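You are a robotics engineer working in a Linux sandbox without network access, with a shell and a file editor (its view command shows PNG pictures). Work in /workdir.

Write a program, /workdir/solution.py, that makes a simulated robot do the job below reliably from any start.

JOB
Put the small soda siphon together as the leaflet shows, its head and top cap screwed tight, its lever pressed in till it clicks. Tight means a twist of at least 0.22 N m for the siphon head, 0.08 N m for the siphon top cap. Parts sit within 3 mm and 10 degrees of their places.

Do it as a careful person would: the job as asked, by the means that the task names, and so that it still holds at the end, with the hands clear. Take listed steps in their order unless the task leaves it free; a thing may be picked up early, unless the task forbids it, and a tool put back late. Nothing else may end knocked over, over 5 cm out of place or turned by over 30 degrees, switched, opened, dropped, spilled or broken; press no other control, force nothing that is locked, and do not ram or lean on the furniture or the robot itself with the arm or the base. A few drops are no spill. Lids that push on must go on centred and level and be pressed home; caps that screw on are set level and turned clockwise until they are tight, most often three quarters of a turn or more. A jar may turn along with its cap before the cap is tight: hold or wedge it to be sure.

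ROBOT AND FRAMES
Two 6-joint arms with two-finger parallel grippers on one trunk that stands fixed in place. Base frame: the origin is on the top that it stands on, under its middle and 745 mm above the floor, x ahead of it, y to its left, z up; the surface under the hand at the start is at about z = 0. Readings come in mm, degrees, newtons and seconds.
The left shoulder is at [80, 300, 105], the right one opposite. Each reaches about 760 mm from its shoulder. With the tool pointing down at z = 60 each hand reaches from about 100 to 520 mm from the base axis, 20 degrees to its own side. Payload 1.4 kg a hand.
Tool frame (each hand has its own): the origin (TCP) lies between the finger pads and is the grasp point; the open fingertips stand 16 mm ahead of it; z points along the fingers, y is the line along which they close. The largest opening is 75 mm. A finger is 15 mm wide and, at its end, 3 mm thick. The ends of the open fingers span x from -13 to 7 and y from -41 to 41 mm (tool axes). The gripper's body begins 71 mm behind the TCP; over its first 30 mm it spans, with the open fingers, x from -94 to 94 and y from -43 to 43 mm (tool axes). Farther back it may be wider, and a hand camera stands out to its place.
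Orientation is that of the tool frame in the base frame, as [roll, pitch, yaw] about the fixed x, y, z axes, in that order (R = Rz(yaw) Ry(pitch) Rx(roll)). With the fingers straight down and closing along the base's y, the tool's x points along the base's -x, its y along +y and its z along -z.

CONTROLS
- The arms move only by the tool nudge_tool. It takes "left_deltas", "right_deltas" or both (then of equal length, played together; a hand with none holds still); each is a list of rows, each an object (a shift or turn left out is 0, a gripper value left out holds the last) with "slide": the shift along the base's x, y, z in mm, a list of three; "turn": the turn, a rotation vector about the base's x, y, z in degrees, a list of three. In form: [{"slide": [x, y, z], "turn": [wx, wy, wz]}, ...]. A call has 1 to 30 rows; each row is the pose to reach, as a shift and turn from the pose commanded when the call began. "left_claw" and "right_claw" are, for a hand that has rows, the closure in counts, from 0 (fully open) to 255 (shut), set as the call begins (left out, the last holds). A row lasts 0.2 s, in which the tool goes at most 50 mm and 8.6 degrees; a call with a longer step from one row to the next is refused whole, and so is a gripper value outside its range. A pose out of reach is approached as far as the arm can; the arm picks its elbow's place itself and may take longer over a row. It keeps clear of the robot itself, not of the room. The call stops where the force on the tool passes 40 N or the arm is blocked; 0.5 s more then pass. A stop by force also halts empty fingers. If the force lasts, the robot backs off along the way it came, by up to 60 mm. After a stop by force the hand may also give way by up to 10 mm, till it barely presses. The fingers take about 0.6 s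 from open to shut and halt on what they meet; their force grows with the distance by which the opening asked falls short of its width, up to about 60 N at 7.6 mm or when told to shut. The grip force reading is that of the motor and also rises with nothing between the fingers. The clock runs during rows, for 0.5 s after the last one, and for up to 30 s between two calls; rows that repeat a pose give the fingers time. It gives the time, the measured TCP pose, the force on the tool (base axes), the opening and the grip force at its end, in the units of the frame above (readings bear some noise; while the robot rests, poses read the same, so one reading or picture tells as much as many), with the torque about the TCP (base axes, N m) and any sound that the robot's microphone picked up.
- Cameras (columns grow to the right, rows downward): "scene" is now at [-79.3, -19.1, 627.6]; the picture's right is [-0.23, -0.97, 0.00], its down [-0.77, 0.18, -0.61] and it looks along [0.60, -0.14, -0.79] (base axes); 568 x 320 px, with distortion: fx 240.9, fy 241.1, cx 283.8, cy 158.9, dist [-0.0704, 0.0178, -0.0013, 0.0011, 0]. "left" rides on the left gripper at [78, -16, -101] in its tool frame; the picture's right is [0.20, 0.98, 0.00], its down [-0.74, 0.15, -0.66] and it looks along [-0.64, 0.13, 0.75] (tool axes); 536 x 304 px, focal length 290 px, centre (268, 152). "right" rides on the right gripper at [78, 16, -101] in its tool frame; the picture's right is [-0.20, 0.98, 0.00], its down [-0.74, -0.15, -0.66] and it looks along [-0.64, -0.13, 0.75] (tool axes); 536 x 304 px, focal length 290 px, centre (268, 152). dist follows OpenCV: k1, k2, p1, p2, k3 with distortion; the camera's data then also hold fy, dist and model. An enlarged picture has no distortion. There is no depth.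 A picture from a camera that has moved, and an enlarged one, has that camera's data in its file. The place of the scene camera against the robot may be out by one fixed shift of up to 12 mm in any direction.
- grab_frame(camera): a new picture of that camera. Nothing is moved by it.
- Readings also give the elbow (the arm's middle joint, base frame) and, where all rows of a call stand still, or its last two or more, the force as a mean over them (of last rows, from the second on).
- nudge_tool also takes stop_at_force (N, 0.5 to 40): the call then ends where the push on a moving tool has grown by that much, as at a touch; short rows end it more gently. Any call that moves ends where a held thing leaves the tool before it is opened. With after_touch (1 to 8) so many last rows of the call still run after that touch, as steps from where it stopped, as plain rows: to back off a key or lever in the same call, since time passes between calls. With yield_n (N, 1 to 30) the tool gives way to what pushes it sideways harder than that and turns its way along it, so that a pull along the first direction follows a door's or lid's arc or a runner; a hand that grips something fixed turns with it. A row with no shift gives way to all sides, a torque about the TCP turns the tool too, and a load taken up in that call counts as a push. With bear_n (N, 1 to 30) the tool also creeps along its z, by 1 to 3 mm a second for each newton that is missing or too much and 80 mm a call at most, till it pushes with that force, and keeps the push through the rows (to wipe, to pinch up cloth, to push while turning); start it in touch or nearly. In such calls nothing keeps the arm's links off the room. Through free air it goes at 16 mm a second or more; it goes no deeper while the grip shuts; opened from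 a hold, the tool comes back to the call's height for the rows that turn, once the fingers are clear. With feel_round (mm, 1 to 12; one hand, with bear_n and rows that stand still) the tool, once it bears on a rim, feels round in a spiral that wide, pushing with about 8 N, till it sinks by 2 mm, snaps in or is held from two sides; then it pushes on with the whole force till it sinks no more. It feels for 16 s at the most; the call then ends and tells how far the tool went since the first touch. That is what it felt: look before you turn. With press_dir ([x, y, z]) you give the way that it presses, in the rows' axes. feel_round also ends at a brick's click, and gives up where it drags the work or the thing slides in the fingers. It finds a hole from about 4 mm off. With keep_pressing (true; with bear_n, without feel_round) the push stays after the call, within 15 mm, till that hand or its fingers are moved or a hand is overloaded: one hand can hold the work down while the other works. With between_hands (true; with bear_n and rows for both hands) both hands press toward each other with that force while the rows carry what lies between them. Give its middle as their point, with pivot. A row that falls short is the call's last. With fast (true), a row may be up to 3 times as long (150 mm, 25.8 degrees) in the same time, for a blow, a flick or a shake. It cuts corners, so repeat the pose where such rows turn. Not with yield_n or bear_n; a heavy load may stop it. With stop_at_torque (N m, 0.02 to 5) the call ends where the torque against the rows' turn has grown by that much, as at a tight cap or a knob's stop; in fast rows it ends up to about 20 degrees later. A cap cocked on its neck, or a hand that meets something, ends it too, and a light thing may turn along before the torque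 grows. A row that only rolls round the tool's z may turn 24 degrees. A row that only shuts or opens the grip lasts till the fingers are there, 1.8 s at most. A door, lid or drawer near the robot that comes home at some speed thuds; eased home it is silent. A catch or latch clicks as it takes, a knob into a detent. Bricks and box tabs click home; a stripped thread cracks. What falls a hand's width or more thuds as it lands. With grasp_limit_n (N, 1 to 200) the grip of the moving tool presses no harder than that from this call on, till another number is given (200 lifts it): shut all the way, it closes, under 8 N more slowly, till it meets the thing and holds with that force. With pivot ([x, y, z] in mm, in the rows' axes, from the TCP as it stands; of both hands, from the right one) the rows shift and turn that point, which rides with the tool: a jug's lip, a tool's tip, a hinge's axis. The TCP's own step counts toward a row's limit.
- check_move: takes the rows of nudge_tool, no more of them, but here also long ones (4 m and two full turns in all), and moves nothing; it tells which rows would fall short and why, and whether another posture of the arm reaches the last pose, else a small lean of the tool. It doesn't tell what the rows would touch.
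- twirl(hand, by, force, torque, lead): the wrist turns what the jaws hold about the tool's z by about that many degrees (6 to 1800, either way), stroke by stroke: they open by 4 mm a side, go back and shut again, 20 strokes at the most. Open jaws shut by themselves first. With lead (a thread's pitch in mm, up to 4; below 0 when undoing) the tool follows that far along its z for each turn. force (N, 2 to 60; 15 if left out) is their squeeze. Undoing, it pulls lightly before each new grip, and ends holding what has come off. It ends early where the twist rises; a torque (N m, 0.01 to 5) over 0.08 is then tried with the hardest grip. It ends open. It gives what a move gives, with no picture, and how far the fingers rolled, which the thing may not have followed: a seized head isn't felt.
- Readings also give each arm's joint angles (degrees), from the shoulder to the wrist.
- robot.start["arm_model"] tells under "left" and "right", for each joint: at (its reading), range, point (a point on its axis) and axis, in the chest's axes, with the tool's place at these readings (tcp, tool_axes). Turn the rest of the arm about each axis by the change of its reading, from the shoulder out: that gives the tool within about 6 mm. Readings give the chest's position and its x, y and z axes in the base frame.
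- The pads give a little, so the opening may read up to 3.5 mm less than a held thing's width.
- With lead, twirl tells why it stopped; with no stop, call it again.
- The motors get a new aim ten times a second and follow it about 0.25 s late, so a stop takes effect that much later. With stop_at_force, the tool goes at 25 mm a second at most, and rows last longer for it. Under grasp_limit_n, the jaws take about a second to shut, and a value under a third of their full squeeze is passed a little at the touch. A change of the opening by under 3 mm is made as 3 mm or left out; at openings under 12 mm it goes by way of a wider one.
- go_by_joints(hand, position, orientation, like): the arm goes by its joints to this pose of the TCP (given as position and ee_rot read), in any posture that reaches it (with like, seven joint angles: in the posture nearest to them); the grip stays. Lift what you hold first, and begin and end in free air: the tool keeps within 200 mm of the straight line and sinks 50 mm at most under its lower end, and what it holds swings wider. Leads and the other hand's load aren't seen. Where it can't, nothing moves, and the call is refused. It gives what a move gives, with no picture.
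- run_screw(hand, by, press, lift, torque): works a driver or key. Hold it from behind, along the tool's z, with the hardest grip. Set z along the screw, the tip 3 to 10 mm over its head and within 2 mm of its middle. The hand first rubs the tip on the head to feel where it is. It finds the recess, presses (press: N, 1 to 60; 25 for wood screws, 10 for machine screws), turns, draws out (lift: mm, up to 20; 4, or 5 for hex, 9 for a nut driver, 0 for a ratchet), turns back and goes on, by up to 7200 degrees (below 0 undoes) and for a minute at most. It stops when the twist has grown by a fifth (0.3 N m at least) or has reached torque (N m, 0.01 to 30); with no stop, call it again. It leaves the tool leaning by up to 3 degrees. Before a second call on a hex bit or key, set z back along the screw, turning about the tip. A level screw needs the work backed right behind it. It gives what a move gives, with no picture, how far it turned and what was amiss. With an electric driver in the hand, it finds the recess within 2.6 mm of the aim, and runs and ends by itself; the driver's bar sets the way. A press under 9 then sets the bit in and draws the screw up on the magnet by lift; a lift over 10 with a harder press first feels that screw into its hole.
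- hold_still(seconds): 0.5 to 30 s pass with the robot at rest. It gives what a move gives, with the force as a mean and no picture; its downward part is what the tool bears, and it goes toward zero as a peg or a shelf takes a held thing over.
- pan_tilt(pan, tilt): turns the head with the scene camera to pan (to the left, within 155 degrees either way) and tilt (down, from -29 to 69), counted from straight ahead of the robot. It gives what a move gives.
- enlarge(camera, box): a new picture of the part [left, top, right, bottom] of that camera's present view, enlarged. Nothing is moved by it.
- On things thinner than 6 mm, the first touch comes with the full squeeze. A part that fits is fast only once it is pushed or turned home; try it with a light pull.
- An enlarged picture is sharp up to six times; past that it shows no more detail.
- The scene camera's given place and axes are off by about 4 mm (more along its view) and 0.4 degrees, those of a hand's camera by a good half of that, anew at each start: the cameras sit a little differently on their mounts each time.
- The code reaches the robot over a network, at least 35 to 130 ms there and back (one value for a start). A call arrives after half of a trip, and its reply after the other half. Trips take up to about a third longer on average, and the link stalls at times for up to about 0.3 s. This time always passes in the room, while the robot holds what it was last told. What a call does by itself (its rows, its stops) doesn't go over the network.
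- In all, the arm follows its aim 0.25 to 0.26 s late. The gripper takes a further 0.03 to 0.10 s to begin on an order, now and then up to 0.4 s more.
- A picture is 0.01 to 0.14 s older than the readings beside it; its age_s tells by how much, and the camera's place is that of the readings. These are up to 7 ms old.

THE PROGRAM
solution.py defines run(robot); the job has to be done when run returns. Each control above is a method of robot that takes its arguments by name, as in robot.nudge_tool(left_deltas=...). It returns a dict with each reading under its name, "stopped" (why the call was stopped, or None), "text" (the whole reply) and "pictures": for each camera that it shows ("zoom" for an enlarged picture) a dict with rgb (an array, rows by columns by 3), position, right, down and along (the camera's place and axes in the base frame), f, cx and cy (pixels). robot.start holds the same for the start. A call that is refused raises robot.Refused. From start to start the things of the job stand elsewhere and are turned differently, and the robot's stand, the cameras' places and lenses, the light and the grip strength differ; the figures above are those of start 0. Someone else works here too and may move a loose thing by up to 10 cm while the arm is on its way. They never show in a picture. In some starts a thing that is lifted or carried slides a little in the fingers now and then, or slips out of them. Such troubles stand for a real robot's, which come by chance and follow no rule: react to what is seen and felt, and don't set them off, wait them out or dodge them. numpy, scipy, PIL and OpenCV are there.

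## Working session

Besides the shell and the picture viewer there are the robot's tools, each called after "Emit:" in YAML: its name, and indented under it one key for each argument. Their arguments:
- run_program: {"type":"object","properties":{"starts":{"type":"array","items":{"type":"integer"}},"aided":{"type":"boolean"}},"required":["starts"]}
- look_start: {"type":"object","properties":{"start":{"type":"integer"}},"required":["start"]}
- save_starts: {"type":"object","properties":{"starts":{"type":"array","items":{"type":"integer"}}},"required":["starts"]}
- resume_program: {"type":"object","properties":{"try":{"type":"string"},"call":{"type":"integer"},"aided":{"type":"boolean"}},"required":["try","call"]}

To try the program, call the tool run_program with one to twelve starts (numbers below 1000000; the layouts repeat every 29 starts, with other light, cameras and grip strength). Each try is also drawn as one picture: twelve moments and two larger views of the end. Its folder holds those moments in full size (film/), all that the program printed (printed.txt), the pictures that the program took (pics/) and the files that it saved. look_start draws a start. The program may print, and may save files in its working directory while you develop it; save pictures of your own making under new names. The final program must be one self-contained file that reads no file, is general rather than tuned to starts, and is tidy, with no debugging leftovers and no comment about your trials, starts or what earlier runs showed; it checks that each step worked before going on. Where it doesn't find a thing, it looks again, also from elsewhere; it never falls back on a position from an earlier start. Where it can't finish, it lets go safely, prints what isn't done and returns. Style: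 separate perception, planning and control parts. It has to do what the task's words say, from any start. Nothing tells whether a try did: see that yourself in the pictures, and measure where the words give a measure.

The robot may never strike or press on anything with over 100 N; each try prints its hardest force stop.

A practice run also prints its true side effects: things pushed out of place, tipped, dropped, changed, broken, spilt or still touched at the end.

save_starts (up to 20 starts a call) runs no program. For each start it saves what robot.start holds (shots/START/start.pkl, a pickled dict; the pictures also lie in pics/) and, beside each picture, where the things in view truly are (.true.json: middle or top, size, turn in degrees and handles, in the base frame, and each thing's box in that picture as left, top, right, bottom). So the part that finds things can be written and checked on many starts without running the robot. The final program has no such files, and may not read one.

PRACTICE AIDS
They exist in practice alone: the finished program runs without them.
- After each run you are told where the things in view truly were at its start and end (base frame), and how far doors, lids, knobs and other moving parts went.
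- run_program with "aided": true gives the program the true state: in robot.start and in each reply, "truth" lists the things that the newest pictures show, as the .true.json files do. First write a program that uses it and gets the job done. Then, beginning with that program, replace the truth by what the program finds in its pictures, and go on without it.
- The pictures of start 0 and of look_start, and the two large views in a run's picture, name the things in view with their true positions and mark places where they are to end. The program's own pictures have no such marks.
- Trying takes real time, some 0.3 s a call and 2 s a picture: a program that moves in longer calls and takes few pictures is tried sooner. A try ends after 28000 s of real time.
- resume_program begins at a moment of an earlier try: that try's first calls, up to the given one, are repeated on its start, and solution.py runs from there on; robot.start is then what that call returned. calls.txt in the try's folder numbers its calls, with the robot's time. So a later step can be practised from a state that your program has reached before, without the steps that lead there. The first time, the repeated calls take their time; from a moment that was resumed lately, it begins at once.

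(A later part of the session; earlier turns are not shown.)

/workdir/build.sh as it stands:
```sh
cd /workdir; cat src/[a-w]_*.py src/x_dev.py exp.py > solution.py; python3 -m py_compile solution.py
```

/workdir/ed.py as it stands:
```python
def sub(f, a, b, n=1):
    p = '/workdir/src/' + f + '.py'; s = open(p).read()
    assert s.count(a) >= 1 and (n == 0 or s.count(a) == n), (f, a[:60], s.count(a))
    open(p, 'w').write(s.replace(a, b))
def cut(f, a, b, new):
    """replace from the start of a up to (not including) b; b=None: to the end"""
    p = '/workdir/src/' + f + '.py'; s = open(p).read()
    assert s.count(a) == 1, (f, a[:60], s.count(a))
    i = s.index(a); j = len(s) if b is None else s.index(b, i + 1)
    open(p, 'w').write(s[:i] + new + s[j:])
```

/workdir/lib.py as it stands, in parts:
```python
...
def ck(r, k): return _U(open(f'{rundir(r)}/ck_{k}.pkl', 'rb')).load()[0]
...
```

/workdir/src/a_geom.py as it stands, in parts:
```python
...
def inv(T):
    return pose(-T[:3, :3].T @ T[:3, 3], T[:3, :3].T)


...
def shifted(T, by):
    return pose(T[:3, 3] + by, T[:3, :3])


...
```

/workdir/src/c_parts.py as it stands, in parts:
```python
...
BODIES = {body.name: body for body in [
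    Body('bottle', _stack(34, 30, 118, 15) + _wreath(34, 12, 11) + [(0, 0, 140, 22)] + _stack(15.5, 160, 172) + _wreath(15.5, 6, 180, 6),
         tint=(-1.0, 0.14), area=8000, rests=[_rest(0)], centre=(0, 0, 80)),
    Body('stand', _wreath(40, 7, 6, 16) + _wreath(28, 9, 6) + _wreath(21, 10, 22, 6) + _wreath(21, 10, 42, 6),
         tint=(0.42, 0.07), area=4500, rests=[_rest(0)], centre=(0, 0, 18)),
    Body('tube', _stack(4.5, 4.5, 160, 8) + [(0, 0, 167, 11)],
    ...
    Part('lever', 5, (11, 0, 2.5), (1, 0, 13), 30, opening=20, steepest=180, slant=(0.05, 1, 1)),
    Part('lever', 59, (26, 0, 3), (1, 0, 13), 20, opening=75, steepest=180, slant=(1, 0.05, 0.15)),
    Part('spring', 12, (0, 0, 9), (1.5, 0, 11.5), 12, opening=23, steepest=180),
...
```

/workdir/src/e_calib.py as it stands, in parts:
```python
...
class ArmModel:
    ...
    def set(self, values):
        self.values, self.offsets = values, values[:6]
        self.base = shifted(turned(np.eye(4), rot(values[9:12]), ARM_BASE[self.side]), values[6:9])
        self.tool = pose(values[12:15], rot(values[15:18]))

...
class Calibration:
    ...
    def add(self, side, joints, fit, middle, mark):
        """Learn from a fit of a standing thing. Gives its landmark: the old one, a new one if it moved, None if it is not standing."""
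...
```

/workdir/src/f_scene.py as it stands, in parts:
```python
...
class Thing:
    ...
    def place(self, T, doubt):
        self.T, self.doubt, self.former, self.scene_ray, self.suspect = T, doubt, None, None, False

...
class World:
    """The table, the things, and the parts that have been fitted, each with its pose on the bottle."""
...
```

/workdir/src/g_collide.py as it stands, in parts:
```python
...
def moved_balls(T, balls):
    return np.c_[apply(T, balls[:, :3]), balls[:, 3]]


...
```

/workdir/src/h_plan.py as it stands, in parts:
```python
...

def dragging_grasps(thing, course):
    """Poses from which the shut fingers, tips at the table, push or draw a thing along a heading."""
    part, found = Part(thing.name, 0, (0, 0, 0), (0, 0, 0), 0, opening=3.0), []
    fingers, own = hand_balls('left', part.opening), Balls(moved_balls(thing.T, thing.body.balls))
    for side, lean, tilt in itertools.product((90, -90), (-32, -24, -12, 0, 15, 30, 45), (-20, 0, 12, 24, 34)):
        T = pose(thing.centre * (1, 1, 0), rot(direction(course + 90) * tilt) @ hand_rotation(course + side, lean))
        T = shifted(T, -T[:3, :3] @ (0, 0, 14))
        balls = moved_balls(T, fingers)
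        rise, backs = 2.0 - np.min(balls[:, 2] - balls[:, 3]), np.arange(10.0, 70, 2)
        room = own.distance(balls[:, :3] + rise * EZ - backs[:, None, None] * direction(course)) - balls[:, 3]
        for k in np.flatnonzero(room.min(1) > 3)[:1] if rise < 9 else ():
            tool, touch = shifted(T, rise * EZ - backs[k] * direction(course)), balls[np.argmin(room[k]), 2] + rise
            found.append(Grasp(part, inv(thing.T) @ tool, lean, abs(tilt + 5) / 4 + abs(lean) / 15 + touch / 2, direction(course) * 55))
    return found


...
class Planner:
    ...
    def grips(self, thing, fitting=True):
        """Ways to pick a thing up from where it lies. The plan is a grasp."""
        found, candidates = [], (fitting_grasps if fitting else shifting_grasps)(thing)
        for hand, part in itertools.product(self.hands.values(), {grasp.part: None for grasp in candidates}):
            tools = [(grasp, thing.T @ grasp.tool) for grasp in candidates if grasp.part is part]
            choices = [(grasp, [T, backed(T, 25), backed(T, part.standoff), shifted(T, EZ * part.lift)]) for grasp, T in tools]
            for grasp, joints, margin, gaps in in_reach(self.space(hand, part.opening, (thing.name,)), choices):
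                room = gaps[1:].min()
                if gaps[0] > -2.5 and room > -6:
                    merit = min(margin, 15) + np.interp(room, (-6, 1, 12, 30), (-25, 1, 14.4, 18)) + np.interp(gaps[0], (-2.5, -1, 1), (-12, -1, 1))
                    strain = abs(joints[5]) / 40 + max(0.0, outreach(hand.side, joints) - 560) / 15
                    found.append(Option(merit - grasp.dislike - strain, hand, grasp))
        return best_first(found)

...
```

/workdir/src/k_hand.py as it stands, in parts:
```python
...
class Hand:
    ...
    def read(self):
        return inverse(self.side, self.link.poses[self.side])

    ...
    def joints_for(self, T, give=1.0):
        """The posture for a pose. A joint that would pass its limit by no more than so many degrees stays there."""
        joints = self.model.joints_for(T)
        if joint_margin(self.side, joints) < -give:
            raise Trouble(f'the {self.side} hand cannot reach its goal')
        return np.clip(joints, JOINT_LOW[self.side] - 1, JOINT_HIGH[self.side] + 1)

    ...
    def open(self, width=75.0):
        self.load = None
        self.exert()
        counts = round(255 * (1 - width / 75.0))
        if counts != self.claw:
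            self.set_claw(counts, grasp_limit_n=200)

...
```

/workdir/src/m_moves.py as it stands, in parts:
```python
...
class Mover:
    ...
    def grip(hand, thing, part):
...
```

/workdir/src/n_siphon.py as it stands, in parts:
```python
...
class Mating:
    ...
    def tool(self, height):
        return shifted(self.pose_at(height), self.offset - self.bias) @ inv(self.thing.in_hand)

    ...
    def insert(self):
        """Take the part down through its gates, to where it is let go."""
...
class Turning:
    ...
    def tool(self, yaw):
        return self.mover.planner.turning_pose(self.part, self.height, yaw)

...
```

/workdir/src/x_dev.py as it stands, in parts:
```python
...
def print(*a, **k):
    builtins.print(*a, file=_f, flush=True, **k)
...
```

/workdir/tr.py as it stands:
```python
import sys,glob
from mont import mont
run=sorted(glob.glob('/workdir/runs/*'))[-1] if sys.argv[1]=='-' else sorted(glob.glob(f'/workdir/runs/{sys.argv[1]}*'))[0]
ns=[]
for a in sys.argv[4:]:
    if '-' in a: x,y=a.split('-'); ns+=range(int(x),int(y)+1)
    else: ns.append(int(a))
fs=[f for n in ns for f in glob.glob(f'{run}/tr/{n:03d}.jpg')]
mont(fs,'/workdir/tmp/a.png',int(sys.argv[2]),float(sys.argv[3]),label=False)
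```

Emit:
run_program:
  starts: [92,99,100,101,102,103,104,105,106,107,108,109]

```text
start 92: the program ran to its end; ended at 1125 s after 838 calls; force stops 0; side effects: none; picture: runs/081_start92/film.png
truly, at the start (base frame, mm): small siphon bottle middle [169.0, 5.0, 93.0], turned -61.0 degrees; neck seal middle [322.0, 168.0, 6.0], turned 125.0 degrees; dip tube middle [414.0, 214.0, 100.0], turned -134.0 degrees; valve plunger middle [486.0, 60.0, 19.0], turned 80.0 degrees; siphon head middle [530.0, 236.0, 13.0], turned 139.0 degrees; siphon top cap middle [156.0, -136.0, 14.0], turned -74.0 degrees; tube stand middle [414.0, 214.0, 25.0], turned -134.0 degrees; bicarbonate box middle [166.0, -477.0, 85.0], turned -145.0 degrees; siphon leaflet middle [740.0, 160.0, 133.0], turned -130.0 degrees
truly, at the end (base frame, mm): small siphon bottle middle [372.0, -63.0, 93.0], turned 124.0 degrees; siphon head middle [388.0, -51.0, 202.0], turned -141.0 degrees; siphon lever middle [352.0, -80.0, 225.0], turned -141.0 degrees; siphon top cap middle [372.0, -63.0, 238.0], turned -162.0 degrees
The siphon is put together.

start 99: the program ran to its end; ended at 1229 s after 864 calls; force stops 0; side effects: none; picture: runs/081_start99/film.png
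truly, at the start (base frame, mm): small siphon bottle middle [280.0, 384.0, 93.0], turned 123.0 degrees; neck seal middle [376.0, 67.0, 6.0], turned 14.0 degrees; dip tube middle [537.0, 310.0, 100.0], turned -121.0 degrees; valve plunger middle [282.0, 219.0, 19.0], turned 159.0 degrees; siphon head middle [607.0, 422.0, 13.0], turned -70.0 degrees; siphon lever middle [273.0, 68.0, 7.0], turned -103.0 degrees; siphon top cap middle [234.0, -116.0, 14.0], turned 80.0 degrees; bicarbonate box middle [166.0, -407.0, 85.0], turned -145.0 degrees
truly, at the end (base frame, mm): small siphon bottle middle [333.0, -49.0, 93.0], turned -114.0 degrees; valve plunger middle [333.0, -49.0, 224.0], turned -10.0 degrees; siphon head middle [321.0, -34.0, 202.0], turned -51.0 degrees; siphon lever middle [350.0, -69.0, 225.0], turned -51.0 degrees; siphon top cap middle [333.0, -49.0, 238.0], turned 44.0 degrees
The siphon is put together.

start 100: the program ran to its end; ended at 1119 s after 793 calls; force stops 0; side effects: none; picture: runs/081_start100/film.png
truly, at the start (base frame, mm): small siphon bottle middle [365.0, -246.0, 93.0], turned -51.0 degrees; neck seal middle [491.0, 67.0, 6.0], turned 74.0 degrees; dip tube middle [364.0, 227.0, 100.0], turned -57.0 degrees; valve plunger middle [404.0, 90.0, 19.0], turned -30.0 degrees; valve spring middle [226.0, 236.0, 8.0], turned -55.0 degrees; siphon head middle [275.0, 354.0, 13.0], turned 107.0 degrees; siphon lever middle [501.0, -61.0, 7.0], turned 110.0 degrees; siphon top cap middle [238.0, 44.0, 14.0], turned 61.0 degrees; tube stand middle [364.0, 227.0, 25.0], turned -57.0 degrees; siphon leaflet middle [576.0, 434.0, 133.0], turned -95.0 degrees; bicarbonate box middle [655.0, -470.0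, 85.0], turned -100.0 degrees
truly, at the end (base frame, mm): small siphon bottle middle [338.0, -43.0, 93.0], turned 60.0 degrees; valve spring middle [338.0, -43.0, 231.0], turned -75.0 degrees; siphon head middle [352.0, -58.0, 202.0], turned 132.0 degrees; siphon lever middle [321.0, -24.0, 225.0], turned 132.0 degrees; siphon top cap middle [338.0, -43.0, 238.0], turned 30.0 degrees
The siphon is put together.

start 101: the program ran to its end; ended at 1295 s after 895 calls; force stops 0; side effects: none; picture: runs/081_start101/film.png
truly, at the start (base frame, mm): small siphon bottle middle [417.0, 292.0, 93.0], turned -160.0 degrees; neck seal middle [333.0, 125.0, 6.0], turned -100.0 degrees; dip tube middle [493.0, 188.0, 100.0], turned -133.0 degrees; valve plunger middle [181.0, 175.0, 19.0], turned 179.0 degrees; siphon head middle [214.0, 116.0, 13.0], turned -120.0 degrees; siphon lever middle [238.0, -293.0, 7.0], turned -36.0 degrees; siphon top cap middle [267.0, 14.0, 14.0], turned 83.0 degrees; tube stand middle [492.0, 188.0, 25.0], turned -133.0 degrees; bicarbonate box middle [131.0, -513.0, 85.0], turned -145.0 degrees; siphon leaflet middle [717.0, 110.0, 133.0], turned -134.0 degrees
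truly, at the end (base frame, mm): small siphon bottle middle [389.0, -18.0, 93.0], turned -13.0 degrees; valve plunger middle [388.0, -17.0, 224.0], turned -22.0 degrees; siphon head middle [373.0, -7.0, 202.0], turned -35.0 degrees; siphon lever middle [410.0, -33.0, 225.0], turned -36.0 degrees; siphon top cap middle [389.0, -18.0, 238.0], turned 68.0 degrees
Trouble: the lever is not where it was
The siphon is put together.

start 102: the program ran to its end; ended at 1076 s after 729 calls; force stops 0; side effects: none; picture: runs/081_start102/film.png
truly, at the start (base frame, mm): small siphon bottle middle [478.0, -17.0, 93.0], turned -20.0 degrees; neck seal middle [219.0, 100.0, 6.0], turned -179.0 degrees; dip tube middle [407.0, 160.0, 100.0], turned -113.0 degrees; valve plunger middle [174.0, -135.0, 19.0], turned 61.0 degrees; siphon head middle [132.0, 83.0, 15.0], turned 166.0 degrees; siphon lever middle [349.0, -91.0, 7.0], turned 28.0 degrees; siphon top cap middle [517.0, -291.0, 14.0], turned -64.0 degrees; tube stand middle [407.0, 160.0, 25.0], turned -113.0 degrees; siphon leaflet middle [599.0, 345.0, 133.0], turned -90.0 degrees; bicarbonate box middle [655.0, -570.0, 85.0], turned -100.0 degrees
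truly, at the end (base frame, mm): small siphon bottle middle [315.0, 23.0, 93.0], turned -115.0 degrees; siphon head middle [307.0, 5.0, 202.0], turned 68.0 degrees; siphon lever middle [326.0, 47.0, 225.0], turned 65.0 degrees; siphon top cap middle [315.0, 23.0, 238.0], turned 6.0 degrees
The siphon is put together.

start 103: the program ran to its end; ended at 1209 s after 814 calls; force stops 0; side effects: none; picture: runs/081_start103/film.png
truly, at the start (base frame, mm): small siphon bottle middle [323.0, 197.0, 93.0], turned -128.0 degrees; neck seal middle [272.0, 43.0, 6.0], turned 24.0 degrees; dip tube middle [498.0, 232.0, 100.0], turned -124.0 degrees; valve plunger middle [134.0, -66.0, 19.0], turned -100.0 degrees; siphon head middle [387.0, 112.0, 13.0], turned -23.0 degrees; siphon lever middle [330.0, -3.0, 7.0], turned -93.0 degrees; siphon top cap middle [175.0, 212.0, 14.0], turned -61.0 degrees; tube stand middle [498.0, 231.0, 25.0], turned -124.0 degrees; bicarbonate box middle [202.0, -442.0, 85.0], turned -145.0 degrees; siphon leaflet middle [757.0, 158.0, 133.0], turned -138.0 degrees
truly, at the end (base frame, mm): small siphon bottle middle [276.0, -98.0, 93.0], turned 136.0 degrees; valve plunger middle [275.0, -98.0, 224.0], turned 125.0 degrees; valve spring middle [276.0, -99.0, 231.0], turned -66.0 degrees; siphon head middle [264.0, -83.0, 202.0], turned -50.0 degrees; siphon lever middle [293.0, -118.0, 225.0], turned -50.0 degrees; siphon top cap middle [276.0, -98.0, 238.0], turned -153.0 degrees; bicarbonate box middle [202.0, -442.0, 85.0], turned -145.0 degrees
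  STOPPED 66 stopped in row 1 (right hand): the held thing left the tool; the commanded pose is now the measur
Trouble: the right hand was stopped: stopped in row 1 (right hand): the held thing left the tool; the commande
The siphon is put together.

start 104: the program ran to its end; ended at 1189 s after 801 calls; force stops 0; side effects: none; picture: runs/081_start104/film.png
truly, at the start (base frame, mm): small siphon bottle middle [227.0, -68.0, 93.0], turned 108.0 degrees; neck seal middle [145.0, 149.0, 6.0], turned 93.0 degrees; dip tube middle [511.0, 277.0, 100.0], turned -117.0 degrees; valve plunger middle [442.0, 171.0, 19.0], turned -73.0 degrees; valve spring middle [417.0, 216.0, 8.0], turned -77.0 degrees; siphon head middle [427.0, 51.0, 13.0], turned -64.0 degrees; siphon lever middle [304.0, -175.0, 7.0], turned 153.0 degrees; siphon top cap middle [69.0, -141.0, 14.0], turned -30.0 degrees; tube stand middle [509.0, 277.0, 25.0], turned -117.0 degrees; bicarbonate box middle [202.0, -442.0, 85.0], turned -145.0 degrees; siphon leaflet middle [772.0, 198.0, 133.0], turned -142.0 degrees
truly, at the end (base frame, mm): small siphon bottle middle [213.0, -69.0, 93.0], turned 16.0 degrees; valve plunger middle [214.0, -68.0, 224.0], turned 147.0 degrees; valve spring middle [214.0, -69.0, 231.0], turned -135.0 degrees; siphon head middle [206.0, -51.0, 202.0], turned -69.0 degrees; siphon lever middle [223.0, -93.0, 225.0], turned -69.0 degrees; siphon top cap middle [213.0, -69.0, 238.0], turned 17.0 degrees; bicarbonate box middle [202.0, -442.0, 85.0], turned -145.0 degrees
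Trouble: the left hand is held back
  STOPPED 570 left hand out of reach, approached as far as the arm can: row 1 (row 1: the arm would meet the r
Trouble: the left hand was stopped: left hand out of reach, approached as far as the arm can: row 1 (row 1: th
The siphon is put together.

start 105: the program ran to its end; ended at 1376 s after 957 calls; force stops 0; side effects: none; picture: runs/081_start105/film.png
truly, at the start (base frame, mm): small siphon bottle middle [465.0, 88.0, 93.0], turned 34.0 degrees; neck seal middle [588.0, 380.0, 6.0], turned -28.0 degrees; dip tube middle [400.0, 282.0, 100.0], turned -166.0 degrees; valve plunger middle [284.0, 205.0, 19.0], turned 76.0 degrees; valve spring middle [307.0, 108.0, 8.0], turned -26.0 degrees; siphon head middle [483.0, 372.0, 13.0], turned -150.0 degrees; siphon lever middle [335.0, -14.0, 7.0], turned 155.0 degrees; siphon top cap middle [211.0, -63.0, 14.0], turned -5.0 degrees; tube stand middle [398.0, 282.0, 25.0], turned -166.0 degrees; bicarbonate box middle [237.0, -407.0, 85.0], turned -145.0 degrees; siphon leaflet middle [792.0, 239.0, 133.0], turned -136.0 degrees
truly, at the end (base frame, mm): small siphon bottle middle [402.0, 52.0, 93.0], turned 115.0 degrees; siphon head middle [417.0, 40.0, 202.0], turned 143.0 degrees; siphon lever middle [381.0, 68.0, 225.0], turned 141.0 degrees; siphon top cap middle [402.0, 52.0, 238.0], turned 46.0 degrees; bicarbonate box middle [237.0, -407.0, 85.0], turned -145.0 degrees
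Trouble: the grip on the head failed
Trouble: the grip on the head failed
The siphon is put together.

start 106: the program ran to its end; ended at 1101 s after 771 calls; force stops 0; side effects: none; picture: runs/081_start106/film.png
truly, at the start (base frame, mm): small siphon bottle middle [412.0, 40.0, 93.0], turned -171.0 degrees; neck seal middle [288.0, 285.0, 6.0], turned -92.0 degrees; dip tube middle [433.0, 312.0, 100.0], turned -159.0 degrees; valve plunger middle [47.0, 129.0, 19.0], turned -36.0 degrees; siphon head middle [538.0, 408.0, 13.0], turned -111.0 degrees; siphon lever middle [255.0, 227.0, 7.0], turned -85.0 degrees; siphon top cap middle [325.0, -51.0, 14.0], turned 160.0 degrees; tube stand middle [434.0, 313.0, 25.0], turned -159.0 degrees; bicarbonate box middle [166.0, -407.0, 85.0], turned -145.0 degrees; siphon leaflet middle [719.0, 250.0, 133.0], turned -133.0 degrees
truly, at the end (base frame, mm): small siphon bottle middle [414.0, 42.0, 93.0], turned 98.0 degrees; valve plunger middle [415.0, 42.0, 224.0], turned -101.0 degrees; valve spring middle [414.0, 41.0, 231.0], turned -144.0 degrees; siphon head middle [398.0, 52.0, 202.0], turned -33.0 degrees; siphon lever middle [437.0, 27.0, 225.0], turned -33.0 degrees; siphon top cap middle [414.0, 42.0, 238.0], turned -178.0 degrees
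The siphon is put together.

start 107: the program ran to its end; ended at 1068 s after 755 calls; force stops 0; side effects: none; picture: runs/081_start107/film.png
truly, at the start (base frame, mm): small siphon bottle middle [273.0, 159.0, 93.0], turned -41.0 degrees; neck seal middle [410.0, -53.0, 6.0], turned 22.0 degrees; dip tube middle [402.0, 305.0, 100.0], turned -102.0 degrees; valve plunger middle [270.0, -241.0, 19.0], turned 26.0 degrees; valve spring middle [464.0, 130.0, 8.0], turned 53.0 degrees; siphon head middle [404.0, 56.0, 13.0], turned 100.0 degrees; siphon lever middle [431.0, -164.0, 7.0], turned -79.0 degrees; siphon top cap middle [482.0, -80.0, 14.0], turned 104.0 degrees; tube stand middle [403.0, 306.0, 25.0], turned -102.0 degrees; siphon leaflet middle [572.0, 466.0, 133.0], turned -89.0 degrees; bicarbonate box middle [655.0, -470.0, 85.0], turned -100.0 degrees
truly, at the end (base frame, mm): small siphon bottle middle [270.0, -26.0, 93.0], turned 156.0 degrees; dip tube middle [271.0, -26.0, 113.0], turned 48.0 degrees; siphon head middle [282.0, -11.0, 202.0], turned -126.0 degrees; siphon lever middle [255.0, -48.0, 225.0], turned -126.0 degrees; siphon top cap middle [270.0, -26.0, 238.0], turned 140.0 degrees
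The siphon is put together.

start 108: the program ran to its end; ended at 1054 s after 706 calls; force stops 0; side effects: none; picture: runs/081_start108/film.png
truly, at the start (base frame, mm): small siphon bottle middle [324.0, 60.0, 93.0], turned -26.0 degrees; neck seal middle [468.0, 97.0, 6.0], turned -73.0 degrees; dip tube middle [360.0, 367.0, 100.0], turned -112.0 degrees; valve plunger middle [333.0, 138.0, 19.0], turned -95.0 degrees; valve spring middle [191.0, 124.0, 8.0], turned 66.0 degrees; siphon head middle [186.0, 458.0, 13.0], turned -55.0 degrees; siphon lever middle [353.0, -161.0, 7.0], turned 124.0 degrees; siphon top cap middle [358.0, 208.0, 14.0], turned 174.0 degrees; tube stand middle [360.0, 367.0, 25.0], turned -112.0 degrees; siphon leaflet middle [595.0, 441.0, 133.0], turned -99.0 degrees; bicarbonate box middle [655.0, -370.0, 85.0], turned -100.0 degrees
truly, at the end (base frame, mm): small siphon bottle middle [323.0, 59.0, 93.0], turned -33.0 degrees; siphon head middle [337.0, 46.0, 202.0], turned 136.0 degrees; siphon lever middle [304.0, 78.0, 225.0], turned 136.0 degrees; siphon top cap middle [323.0, 59.0, 238.0], turned 152.0 degrees
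The siphon is put together.

start 109: the program ran to its end; ended at 1001 s after 712 calls; force stops 0; side effects: none; picture: runs/081_start109/film.png
truly, at the start (base frame, mm): small siphon bottle middle [258.0, 44.0, 93.0], turned 41.0 degrees; neck seal middle [586.0, 244.0, 6.0], turned -163.0 degrees; dip tube middle [422.0, 163.0, 100.0], turned -140.0 degrees; valve plunger middle [335.0, 111.0, 19.0], turned -24.0 degrees; valve spring middle [120.0, 129.0, 8.0], turned 164.0 degrees; siphon head middle [328.0, 276.0, 13.0], turned 138.0 degrees; siphon lever middle [114.0, 9.0, 7.0], turned 72.0 degrees; siphon top cap middle [208.0, 164.0, 14.0], turned 69.0 degrees; tube stand middle [422.0, 163.0, 25.0], turned -140.0 degrees; bicarbonate box middle [166.0, -477.0, 85.0], turned -145.0 degrees; siphon leaflet middle [811.0, 195.0, 133.0], turned -134.0 degrees
truly, at the end (base frame, mm): small siphon bottle middle [261.0, 43.0, 93.0], turned -6.0 degrees; siphon head middle [273.0, 28.0, 202.0], turned 129.0 degrees; siphon lever middle [244.0, 64.0, 225.0], turned 129.0 degrees; siphon top cap middle [261.0, 43.0, 238.0], turned 78.0 degrees
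  STOPPED 144 stopped in row 9 (left hand): the held thing left the tool; the commanded pose is now the measur
Trouble: the left hand was stopped: stopped in row 9 (left hand): the held thing left the tool; the commanded 
The siphon is put together.
```

```bash
cd /workdir && grep -n "Trouble" -B14 -A3 runs/081_start104/out.txt | grep -v "examine" | cut -c1-260 | head -70
```

```text
297-  # 139 single 0.57 n148 [211.15 -66.61 245.17] axis [ 0.99 -0.19]
298-   compare [-0.02  0.2   0.08] [ 0.52 -0.22 -0.28] [0.57 0.57]
299-  foot [ -0.73  -0.13 245.23] bias [-1.47  2.02  0.66]
300-  hover 0 [  0.07  -0.21 245.52]
301-descend 238 foot [ -0.01   0.47 238.33] t779.0 left p [210.32 -61.89 260.01] lag [-0.27 -0.25 -0.43] E [ 0.11 -0.61  0.24 -0.02] F [ 0.9 -2.1  3.3] M [ 0.09 -0.03  0.02] w 11.3 18.5 None {}
302-descend 227 foot [  0.45  -0.47 226.53] t780.5 left p [210.78 -62.82 248.21] lag [ 0.24 -1.19 -1.17] E [-0.03 -0.31  0.55 -0.02] F [ 1.  -2.6  2. ] M [0.04 0.01 0.02] w 11.3 18.8 None {}
303-  # 140 siphon left 0.64 n304 [211.68 -66.28   0.  ] axis [ 0.2  -0.13]
304-  # 141 seated spring 0.61 n192 [211.58 -66.44 224.03] axis [ 0.28 -0.16]
305-seated spring (array([-0.33, -0.07,  1.03]), array([ 0.28, -0.16]))
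306-===== STEP 9 put the cap in place: call 535 clock 787.2 real 718 cpu 96
307-  # 142 sight cap 0.87 n170 [  64.25 -141.09   -0.56] axis [-0.03  0.2 ]
308-approach cap left 7 merit 38 lean 52 [-83.03  15.39 122.41  -9.6   27.94  22.68]
309-  # 143 sight cap 0.65 n193 [  64.78 -140.62    0.13] axis [0.08 0.15]
310-  # 144 sight cap 0.64 n218 [  64.7  -140.97    0.25] axis [-0.4   0.07]
311:Trouble: the left hand is held back
312-  gone ['cap']
317-  # 147 sight cap 0.86 n146 [  64.65 -140.82   -1.05] axis [-0.1   0.26]
318-  # 148 sight cap 0.84 n198 [  64.33 -141.27    0.48] axis [0.05 0.26]
319-approach cap left 7 merit 31 lean 52 [-83.    15.48 122.3   -9.63  27.98  22.78]
320-  # 149 sight cap 0.73 n198 [  65.31 -139.96    0.28] axis [0.16 0.34]
321-  # 150 sight cap 0.63 n222 [  63.91 -139.83   -0.19] axis [-0.22 -0.05]
322-  STOPPED 570 left hand out of reach, approached as far as the arm can: row 1 (row 1: the arm would meet the robot's body; short by 7.0 mm and 1.0 degrees)
323:Trouble: the left hand was stopped: left hand out of reach, approached as far as the arm can: row 1 (row 1: the arm would meet the robot's body; short by 7.0 mm and 1.0 degrees)
324-  gone ['cap']
```

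```bash
cd /workdir && grep -n "Trouble" -B12 -A8 runs/081_start105/out.txt | grep -v "examine col" | cut -c1-200 | head -70
```

```text
127-descend 70 foot [-0.12 -0.62 70.02] t207.6 left p [392.81  71.86 241.8 ] lag [ 0.32 -0.98 -0.95] E [-0.03  0.3   0.5  -0.02] F [ 2.8 -3.7  3. ] M [0.03 0.09 0.03] w 20.5 26.1 None {}
128-descend 35 foot [ 1.32 -1.3  37.47] t210.8 left p [392.26  72.42 209.08] lag [-0.89 -1.37  3.32] E [ 1.42 -0.62 -0.66 -0.05] F [ 0.3 -1.5  0.8] M [-0.01  0.04  0.  ] w 20.5 26.6 None {}
129-  # 65 siphon left 0.66 n219 [399.91  63.21   2.52] axis [-0.19  0.39]
130-  # 66 seated tube 0.57 n58 [404.75  56.41  22.63] axis [-0.82  0.56]
131-seated tube (array([ 2.43, -1.55, -2.37]), array([-0.82,  0.56]))
132-===== STEP 4 put the head in place: call 173 clock 215.9 real 231 cpu 36
133-  # 67 sight head 0.82 n374 [483.27 338.41  25.6 ] axis [-31.7   45.51]
134-approach head left 30 merit 86 lean 8 [ 8.71 33.28 83.85 59.81  6.64 61.35]
135-  # 68 sight head 0.70 n364 [483.1  338.81  24.45] axis [-31.67  45.65]
136-  # 69 sight head 0.70 n412 [482.9  338.05  24.39] axis [-31.61  45.69]
137-at grasp t247.1 left p [455.33 378.55  20.49] lag [-0.33  0.27  1.06] E [ 0.2   0.01 -0.49  0.02] F [5.1 1.6 0.9] M [ 0.03  0.08 -0.05] w 43.9 0.0 None {}
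138-bad grip t249.3 left p [455.63 378.73  20.4 ] lag [-0.03  0.47  0.96] E [ 0.13 -0.05 -0.42  0.02] F [0.9 1.3 0.9] M [ 0.01  0.03 -0.01] w 35.6 54.3 None {}
139:Trouble: the grip on the head failed
140-  gone ['head']
142-  # 70 examine head m0.69 0.69 n202 [484.   338.5   26.81] axis [-31.18  45.96]
144-  # 71 examine head m0.84 0.84 n227 [483.21 339.    25.62] axis [-30.68  46.24]
145-  # 72 sight head 0.81 n319 [483.18 339.06  25.54] axis [-30.6   46.28]
146-  # 73 sight head 0.78 n419 [483.25 339.27  26.04] axis [-30.57  46.28]
147-approach head left 30 merit 80 lean 8 [ 8.87 33.5  83.39 60.26  6.74 62.93]
148-  # 74 sight head 0.70 n359 [482.93 338.83  24.51] axis [-30.42  46.47]
149-  # 75 sight head 0.71 n402 [483.66 336.92  25.01] axis [-30.34  46.51]
150-at grasp t295.3 left p [456.55 378.43  20.71] lag [-1.43 -0.23 -2.28] E [-0.09 -0.03  0.97  0.01] F [-5.2 -0.8 -1. ] M [-0.01 -0.05  0.02] w 43.9 0.0 None {}
151-bad grip t297.1 left p [457.76 378.62  21.93] lag [-0.13 -0.43 -1.08] E [-0.08  0.04  0.45  0.02] F [-1.   0.1 -0.4] M [ 0.   -0.05  0.01] w 36.0 53.9 None {}
152:Trouble: the grip on the head failed
153-  gone ['head']
155-  # 76 examine head m0.70 0.70 n202 [485.4  338.81  26.85] axis [-31.7   45.61]
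157-  # 77 examine head m0.84 0.84 n227 [484.57 339.51  25.56] axis [-31.16  45.9 ]
158-  # 78 sight head 0.82 n318 [484.6  339.63  25.55] axis [-31.13  45.91]
159-  # 79 sight head 0.79 n421 [484.47 339.79  25.53] axis [-31.07  45.95]
160-approach head left 30 merit 73 lean 8 [ 8.9  33.72 83.15 60.2   6.7  62.34]
```

```bash
cd /workdir && ls -d runs/0[78]* | wc -l; for d in runs/07[0-8]* runs/08*; do f=$d/out.txt; [ -f $f ] || f=$d/printed.txt; grep -H "^Trouble" $f; done | sed 's/\/[a-z]*.txt:Trouble://; s/runs\///' | cut -c1-95 | awk '{s=$1; $1=""; gsub(/(left|right) hand/,"H"); gsub(/row [0-9]+/,"row"); k=substr($0,1,70); c[k]++; w[k]=w[k]" "s} END{for(k in c) print c[k], k, "::", substr(w[k],1,90)}' | sort -rn; cat src/g_collide.py | sed -n 1,120p
```

```text
91
10  the head cannot be seen over the siphon ::  070_start35 071_start38 071_start38 071_start38 073_start38 073_start43 073_start5 073_st
10  the bottle is not where it was ::  070_start35 071_start38 071_start38 071_start38 071_start38 073_start38 073_start38 073_s
9  the tube cannot be seen over the siphon ::  071_start38 071_start38 071_start38 071_start38 071_start38 073_start38 073_start38 073_s
9  test turning ::  073_start43 073_start43 073_start5 073_start5 074_start38 075_start38 075_start38 075_sta
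8  the spring is not where it was ::  070_start47 071_start42 071_start43 071_start43 076_start43 076_start55 080_start96 080_s
8  the seal does not go in ::  080_start92 080_start92 080_start92 080_start92 080_start92 080_start92 080_start92 080_s
7  there is no place to lay the tube down ::  074_start5 074_start5 074_start5 074_start5 074_start5 074_start5 074_start5
7  there is no place to lay the cap down ::  074_start38 074_start38 074_start38 074_start38 074_start38 074_start38 074_start38
7  the seal is not where it was ::  076_start38 076_start50 076_start53 077_start62 078_start75 078_start84 080_start97
7  test tube ::  073_start38 073_start43 073_start5 074_start38 074_start5 075_start38 075_start5
5  the plunger has fallen off the siphon ::  073_start43 073_start5 074_start38 075_start38 075_start5
5  the lever is not where it was ::  071_start45 071_start46 078_start75 080_start95 081_start101
5  the H was stopped: stopped in row (H): the held thing left the to ::  071_start38 071_start39 074_start38 080_start90 080_start91
5  test lever ::  073_start43 073_start5 074_start38 075_start38 075_start5
5  test head ::  073_start43 073_start5 074_start38 075_start38 075_start5
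5  test cap ::  073_start43 073_start5 074_start38 075_start38 075_start5
4  there is no way to grip the tube ::  073_start38 073_start38 073_start38 073_start38
4  the H cannot reach its goal ::  070_start114 070_start114 070_start114 078_start84
3  there is no way to grip the spring ::  071_start43 071_start43 071_start43
3  the spring has fallen off the siphon ::  073_start43 074_start38 075_start38
3  the seal has fallen off the siphon ::  074_start5 075_start38 075_start5
3  the H was stopped: stopped in row (H): the held thing left the ::  070_start36 080_start87 081_start103
2  the seal has left the hand ::  076_start50 078_start75
2  the seal cannot be fitted as it is held ::  070_start114 078_start84
2  the grip on the head failed ::  081_start105 081_start105
2  the cap is not tight ::  078_start74 078_start78
2  the H was stopped: stopped in row (H): the held thing left the t ::  073_start38 081_start109
2  the H was stopped: H out of reach, approached as far as the arm can ::  071_start43 078_start75
2  the H fell short of its goal ::  071_start38 071_start43
1  there is no free path for the right arm ::  070_start35
1  the tube has fallen off the siphon ::  073_start38
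1  the lever does not go in ::  071_start32
1  the lever does not click ::  080_start91
1  the lever cannot be fitted as it is held ::  080_start91
1  the grip on the lever failed ::  080_start95
1  the cap sits too high ::  080_start91
1  the cap is not where it was ::  078_start74
1  the bottle has left the hand ::  078_start74
1  the H was stopped: stopped in row (H): the arm was blocked; the ::  071_start38
1  the H was stopped: H out of reach, approached as far as the arm ca ::  081_start104
1  the H was stopped: H out of reach, approached as far as the arm c ::  071_start43
1  the H is held back ::  081_start104


# =====================================================================================
# Planning: the arms as balls, the things round them as distance functions
# =====================================================================================

LINK_BALLS = [
    [(0, 0, 0, 47), (0, 0, 60, 45), (0, 0, 110, 34), (0, 0, 160, 34), (0, 0, 210, 42), (0, 0, 264, 50)],
    [(-55, 0, 10, 48), (-60, 0, 60, 40), (-60, 0, 110, 32), (-60, 0, 155, 30), (-60, 0, 200, 32), (-60, 0, 245, 42)],
    [(-10, 0, 35, 30), (-55, 0, 40, 28), (-62, 0, 74, 40)],
    [(0, 0, 0, 33), (0, 0, 35, 31), (0, 0, 60, 30)],
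]
FIRST_WRIST_BALL = len(LINK_BALLS[0]) + len(LINK_BALLS[1])


def hand_balls(side, opening):
    """The gripper with its camera, in the tool's frame."""
    balls = [(x, y, -82, 20) for x in (-76, -44, -12) for y in (-26, 0, 26)]
    beside = -1 if side == 'left' else 1
    balls += [(x, beside * (x + 44) / 7.5, -112, r) for x, r in ((5, 14), (30, 13), (55, 13), (84, 20))]
    for s in (-1, 1):
        finger = [(x, 15, -55, 14) for x in (-79, -55, -30, -6)]
        finger += [(-47, 9, -38, 10), (-26, 9, -36, 11), (-3, 9, -36, 10), (-30, 5, -21, 7), (-15, 5, -20, 7), (0, 5, -20, 7)]
        finger += [(-17, 3, -6, 5), (-7, 3, -6, 5), (2, 3, -6, 5), (-10, 2, 4, 4), (3, 2, 4, 4), (-4, 1.5, 13, 2.5), (4.5, 1.5, 13, 2.5)]
        balls += [(x, s * (opening / 2 + y), z, r) for x, y, z, r in finger]
    return np.array(balls, float)


def moved_balls(T, balls):
    return np.c_[apply(T, balls[:, :3]), balls[:, 3]]


def _turns(angles, axis):
    c, s = np.cos(np.radians(angles)), np.sin(np.radians(angles))
    i, j = (axis + 1) % 3, (axis + 2) % 3
    R = np.zeros((len(angles), 3, 3))
    R[:, axis, axis], R[:, i, i], R[:, j, j], R[:, i, j], R[:, j, i] = 1, c, c, -s, s
    return R


def arm_balls(model, joints, hand):
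    """Centres (postures x balls x 3) and radii of an arm's balls, with those of its hand and load."""
    side, q = model.side, np.atleast_2d(joints) + model.offsets
    swing = _turns(q[:, 0], 2)
    R = [swing @ _turns(q[:, 1:k].sum(1), 1) for k in (2, 3, 4)]
    R.append(R[2] @ _turns(q[:, 4], 0) @ _turns(q[:, 5], 2))
    p = [ARM_BASE[side] + SHOULDER_OUT * swing[:, :, 0]]
    for turn, step in zip(R, ((0, 0, UPPER_ARM), (-60, 0, 245), (0, 0, WRIST_LINK), WRIST_TO_TCP)):
        p.append(p[-1] + turn @ np.array(step, float))
    groups = [np.array(b, float) for b in LINK_BALLS] + [moved_balls(model.tool, hand)]
    centres = [at[:, None] + b[:, :3] @ turn.transpose(0, 2, 1) for at, turn, b in zip(p, R + R[-1:], groups)]
    return apply(model.base, np.concatenate(centres, 1)), np.concatenate([b[:, 3] for b in groups])


class Column:
    """An upright cylinder."""

    def __init__(self, at, radius, top):
        self.at, self.radius, self.top = np.array(at[:2], float), radius, top

    def distance(self, p):
        out = np.hypot(p[..., 0] - self.at[0], p[..., 1] - self.at[1]) - self.radius
        up = p[..., 2] - self.top
        return np.where((out > 0) & (up > 0), np.hypot(out, up), np.maximum(out, up))


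class Planes:
    """A convex solid, given by its faces' outward normals and offsets."""

    def __init__(self, planes, T=None):
        self.planes = np.array(planes, float).reshape(-1, 4) @ (np.eye(4) if T is None else inv(T))

    def distance(self, p):
        return (p @ self.planes[:, :3].T + self.planes[:, 3]).max(-1)


class Slab:
    def __init__(self, middle, halves):
        self.middle, self.halves = np.array(middle, float), np.array(halves, float)

    def distance(self, p):
        beyond = np.abs(p - self.middle) - self.halves
        return np.linalg.norm(np.maximum(beyond, 0), axis=-1) + np.minimum(beyond.max(-1), 0)


class Balls:
    def __init__(self, balls):
        balls = np.array(balls, float)
        self.centres, self.radii = balls[:, :3], balls[:, 3]

    def distance(self, p):
        flat = p.reshape(-1, 3)
        square = (flat * flat).sum(1)[:, None] - 2 * flat @ self.centres.T + (self.centres ** 2).sum(1)
        return (np.sqrt(np.maximum(square, 0)) - self.radii).min(1).reshape(p.shape[:-1])

    def hides(self, points, eye):
        lengths = np.linalg.norm(points - eye, axis=1)[:, None]
        along = (points - eye) / lengths @ (self.centres - eye).T
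        beside = ((self.centres - eye) ** 2).sum(1) - along ** 2
        return np.any((beside < self.radii ** 2) & (along > self.radii) & (along < lengths - self.radii), 1)


TRUNK = [Column((0, 0), 48, 64), Balls([(-z / 8, 0, z, 32) for z in range(60, 660, 30)])]
BASE_COLUMN = {side: Column(ARM_BASE[side], 55, 145) for side in SIDES}
AS_READ = {side: ArmModel(side, np.zeros(18)) for side in SIDES}
BASE_BLOCK = {side: Slab(ARM_BASE[side] * (1, 1, 0), (29, 104, 60)) for side in SIDES}


def self_clearance(side, centres, radii):
    """How far an arm's wrist and hand stay from its own base and upper arm."""
    ends, sizes = centres[:, FIRST_WRIST_BALL + 1:], radii[FIRST_WRIST_BALL + 1:]
    upper = len(LINK_BALLS[0])
    between = np.linalg.norm(ends[:, :, None] - centres[:, None, :upper], axis=3) - radii[:upper]
    return (np.minimum(between.min(2), BASE_BLOCK[side].distance(ends)) - sizes).min(1)


def swing_radius(joints):
    """How far the wrist is in front of the axis about which the arm swings. Near that axis the arm cannot be steered."""
    upper, fore, link = np.radians(np.cumsum(np.atleast_2d(joints)[:, 1:4], 1)).T
    return SHOULDER_OUT + UPPER_ARM * np.sin(upper) + FOREARM * np.sin(fore - math.radians(FOREARM_BEND)) + WRIST_LINK * np.sin(link)
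```

```bash
cd /workdir && cat > e1.py <<'EOF'
from ed import *
sub('h_plan', '''def dragging_grasps(thing, course):
''', '''def snags(grasp):
    """Whether the closing fingers would meet a wider place of the thing than the one that they are to grip."""
    x, y, z, radius = moved_balls(inv(grasp.tool), grasp.part.body.balls).T
    section = np.sqrt(np.maximum(radius ** 2 - np.maximum(grasp.part.width / 2 + 2.5 - np.abs(y), 0) ** 2, 0))
    outside = np.max([x - 6.3, z - 15, 0.65 * (z - 15) - 0.76 * (x + 7.7)], 0)
    return bool(np.any((section > 0) & (outside < section - 1)))


def dragging_grasps(thing, course):
''')
sub('h_plan', "merit - grasp.dislike - strain, hand, grasp)", "merit - grasp.dislike - strain - 20 * snags(grasp), hand, grasp)")
EOF
python3 e1.py; sh build.sh; cat lib.py | head -30; cat > tmp/sn.py <<'EOF'
import sys; sys.path.insert(0,'/workdir')
src=''.join(open(f).read() for f in sorted(__import__('glob').glob('/workdir/src/[a-w]_*.py')))
exec(src)
import collections
for name,body in BODIES.items():
    if name=='stand': continue
    for k,rest in enumerate(body.rests):
        w=World(); t=w.things[name]; t.place(shifted(rest,(300,0,0)),1.0)
        for f in (fitting_grasps,shifting_grasps):
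            c=collections.defaultdict(lambda:[0,0,set(),set()])
            for g in f(t):
                e=c[(g.part.width,g.part.grip[2])]; s=snags(g); e[0]+=1; e[1]+=s; e[2+(not s)].add(g.lean)
            for key,e in c.items():
                if e[1]: print(name,k,f.__name__[:4],key,e[0],e[1],'snag',sorted(e[2]) if f is fitting_grasps else '', 'free', sorted(e[3]) if f is fitting_grasps else '')
EOF
python3 tmp/sn.py
```

```text
import glob, pickle, os, numpy as np
_src = ''.join(open(f).read() for f in sorted(glob.glob('/workdir/src/[a-w]_*.py')))
exec(_src)
np.set_printoptions(precision=2, suppress=True, linewidth=200)
def trace(*a, **k): pass
def rundir(r='-'): return sorted(glob.glob('/workdir/runs/*'))[-1] if r == '-' else sorted(glob.glob(f'/workdir/runs/{r}*'))[0]
def log(r='-'):
    out = []
    with open(rundir(r) + '/log.pkl', 'rb') as f:
        while True:
            try: out.append(pickle.load(f))
            except EOFError: return out
def tview(r, n):
    d = pickle.load(open(f'{rundir(r)}/tr/{n:03d}.pkl', 'rb'))
    v = View(dict(rgb=d['rgb'], f=d['f'][0], fy=d['f'][1], cx=d['centre'][0] + .5, cy=d['centre'][1] + .5, dist=d['dist']), d['frame'])
    return v, d
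class _U(pickle.Unpickler):
    def persistent_load(s, k): return None if k[0] == 'robot' else {'cls': globals(), 'part': PARTS, 'body': BODIES, 'shape': SHAPES}[k[0]][k[1]]
def ck(r, k): return _U(open(f'{rundir(r)}/ck_{k}.pkl', 'rb')).load()[0]
Thing.former = None
tube 0 shif (8, np.float64(60.0)) 936 552 snag  free 
tube 0 shif (8, np.float64(105.0)) 936 600 snag  free 
tube 0 shif (8, np.float64(150.0)) 936 864 snag  free 
tube 1 shif (8, np.float64(60.0)) 190 25 snag  free 
tube 1 shif (8, np.float64(105.0)) 190 30 snag  free 
tube 1 shif (8, np.float64(150.0)) 190 100 snag  free 
head 0 fitt (26, np.float64(49.0)) 90 10 snag [-104, -96] free [-88, -80, -72, -64, -56, -48, -40, 40, 48, 56, 64, 72, 80, 88, 96, 104]
head 0 shif (26, np.float64(49.0)) 100 10 snag  free 
head 0 shif (40, np.float64(9.0)) 190 78 snag  free 
head 1 fitt (26, np.float64(49.0)) 90 10 snag [-104, -96] free [-88, -80, -72, -64, -56, -48, -40, 40, 48, 56, 64, 72, 80, 88, 96, 104]
head 1 shif (26, np.float64(49.0)) 100 10 snag  free 
head 1 shif (40, np.float64(9.0)) 190 78 snag  free 
head 2 fitt (26, np.float64(49.0)) 90 10 snag [-104, -96] free [-88, -80, -72, -64, -56, -48, -40, 40, 48, 56, 64, 72, 80, 88, 96, 104]
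head 2 shif (26, np.float64(49.0)) 120 10 snag  free 
head 2 shif (40, np.float64(9.0)) 190 88 snag  free 
head 3 fitt (26, np.float64(49.0)) 90 10 snag [-104, -96] free [-88, -80, -72, -64, -56, -48, -40, 40, 48, 56, 64, 72, 80, 88, 96, 104]
head 3 shif (26, np.float64(49.0)) 120 10 snag  free 
head 3 shif (40, np.float64(9.0)) 190 88 snag  free 
head 4 shif (26, np.float64(49.0)) 456 14 snag  free 
head 4 shif (40, np.float64(9.0)) 936 428 snag  free 
head 5 fitt (26, np.float64(49.0)) 20 12 snag [-104, 104] free [104]
head 5 shif (26, np.float64(49.0)) 48 30 snag  free 
head 5 shif (40, np.float64(9.0)) 936 148 snag  free 
lever 0 shif (14, np.float64(4.0)) 234 32 snag  free 
lever 0 shif (5, np.float64(2.5)) 78 61 snag  free 
lever 0 shif (59, np.float64(3.0)) 78 78 snag  free 
lever 1 shif (5, np.float64(2.5)) 78 32 snag  free 
lever 1 shif (59, np.float64(3.0)) 78 78 snag  free 
lever 2 shif (5, np.float64(2.5)) 78 32 snag  free 
lever 2 shif (59, np.float64(3.0)) 78 78 snag  free 
lever 3 shif (14, np.float64(4.0)) 12 8 snag  free 
lever 3 shif (5, np.float64(2.5)) 78 48 snag  free 
lever 3 shif (59, np.float64(3.0)) 78 78 snag  free 
```

```bash
cd /workdir && sed -i "s/Part('lever', 59, (26, 0, 3)/Part('lever', 66, (26, 0, 3)/" src/c_parts.py && cat > tmp/sn2.py <<'EOF'
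import sys; sys.path.insert(0,'/workdir')
from lib import *
m=ck('081_start105',4); t=m.world.things['head']
print(t.T)
for o in m.planner.grips(t,fitting=False)[:14]:
    g=o.plan; print(o.hand.side, round(o.merit), g.part.width, g.lean, snags(g), o.hand.model.joints_for(t.T@g.tool), g.tool[:3,0], g.tool[:3,2])
EOF
python3 tmp/sn2.py; python3 tr.py 081_start105 2 0.9 69 75
```

```text
[[  0.79  -0.15  -0.59 483.82]
 [  0.5   -0.39   0.77 339.69]
 [ -0.35  -0.91  -0.24  26.5 ]
 [  0.     0.     0.     1.  ]]
left 31 40 16 False [ 7.1  32.87 81.98 57.44 13.26 56.64] [0.02 0.04 1.  ] [ 0.36  0.93 -0.04]
left 30 26 16 False [11.89 29.6  89.11 54.74 13.85 61.52] [0.02 0.04 1.  ] [ 0.36  0.93 -0.04]
left 29 40 8 False [ 4.3  37.1  75.23 63.8   6.2  54.55] [-0.03 -0.09  1.  ] [0.36 0.93 0.1 ]
left 29 40 24 False [10.06 29.45 88.08 51.45 20.65 58.44] [0.06 0.17 0.98] [ 0.35  0.92 -0.18]
left 27 40 0 False [-0.5  34.53 81.02 57.37 -6.55 48.15] [-0.12 -0.2   0.97] [0.5  0.83 0.24]
left 27 26 16 False [  9.84  21.84 101.8   40.41   8.76  58.15] [0.02 0.04 1.  ] [ 0.51  0.86 -0.04]
left 27 40 8 False [ 2.03 29.39 88.4  50.03  0.15 50.9 ] [-0.05 -0.08  1.  ] [0.51 0.85 0.1 ]
left 27 40 16 False [ 4.84 25.1  95.02 43.22  7.36 53.3 ] [0.02 0.04 1.  ] [ 0.51  0.86 -0.04]
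left 26 26 24 False [ 13.21  19.1  106.57  35.21  16.81  60.57] [0.09 0.15 0.98] [ 0.51  0.84 -0.18]
left 26 40 24 False [  7.89  21.68 100.96  36.78  15.01  55.36] [0.09 0.15 0.98] [ 0.51  0.84 -0.18]
left 25 40 32 False [ 11.1   19.19 106.31  30.54  23.04  57.04] [0.16 0.27 0.95] [ 0.49  0.81 -0.32]
left 24 40 -8 False [ -2.72  40.53  72.67  65.41 -12.74  45.03] [-0.19 -0.32  0.93] [0.48 0.8  0.37]
left 24 40 40 False [ 14.39  17.66 111.08  24.31  31.37  58.3 ] [0.23 0.38 0.9 ] [ 0.46  0.77 -0.44]
left 24 40 32 False [13.11 26.85 93.62 45.66 28.33 59.96] [0.11 0.29 0.95] [ 0.34  0.89 -0.32]
```

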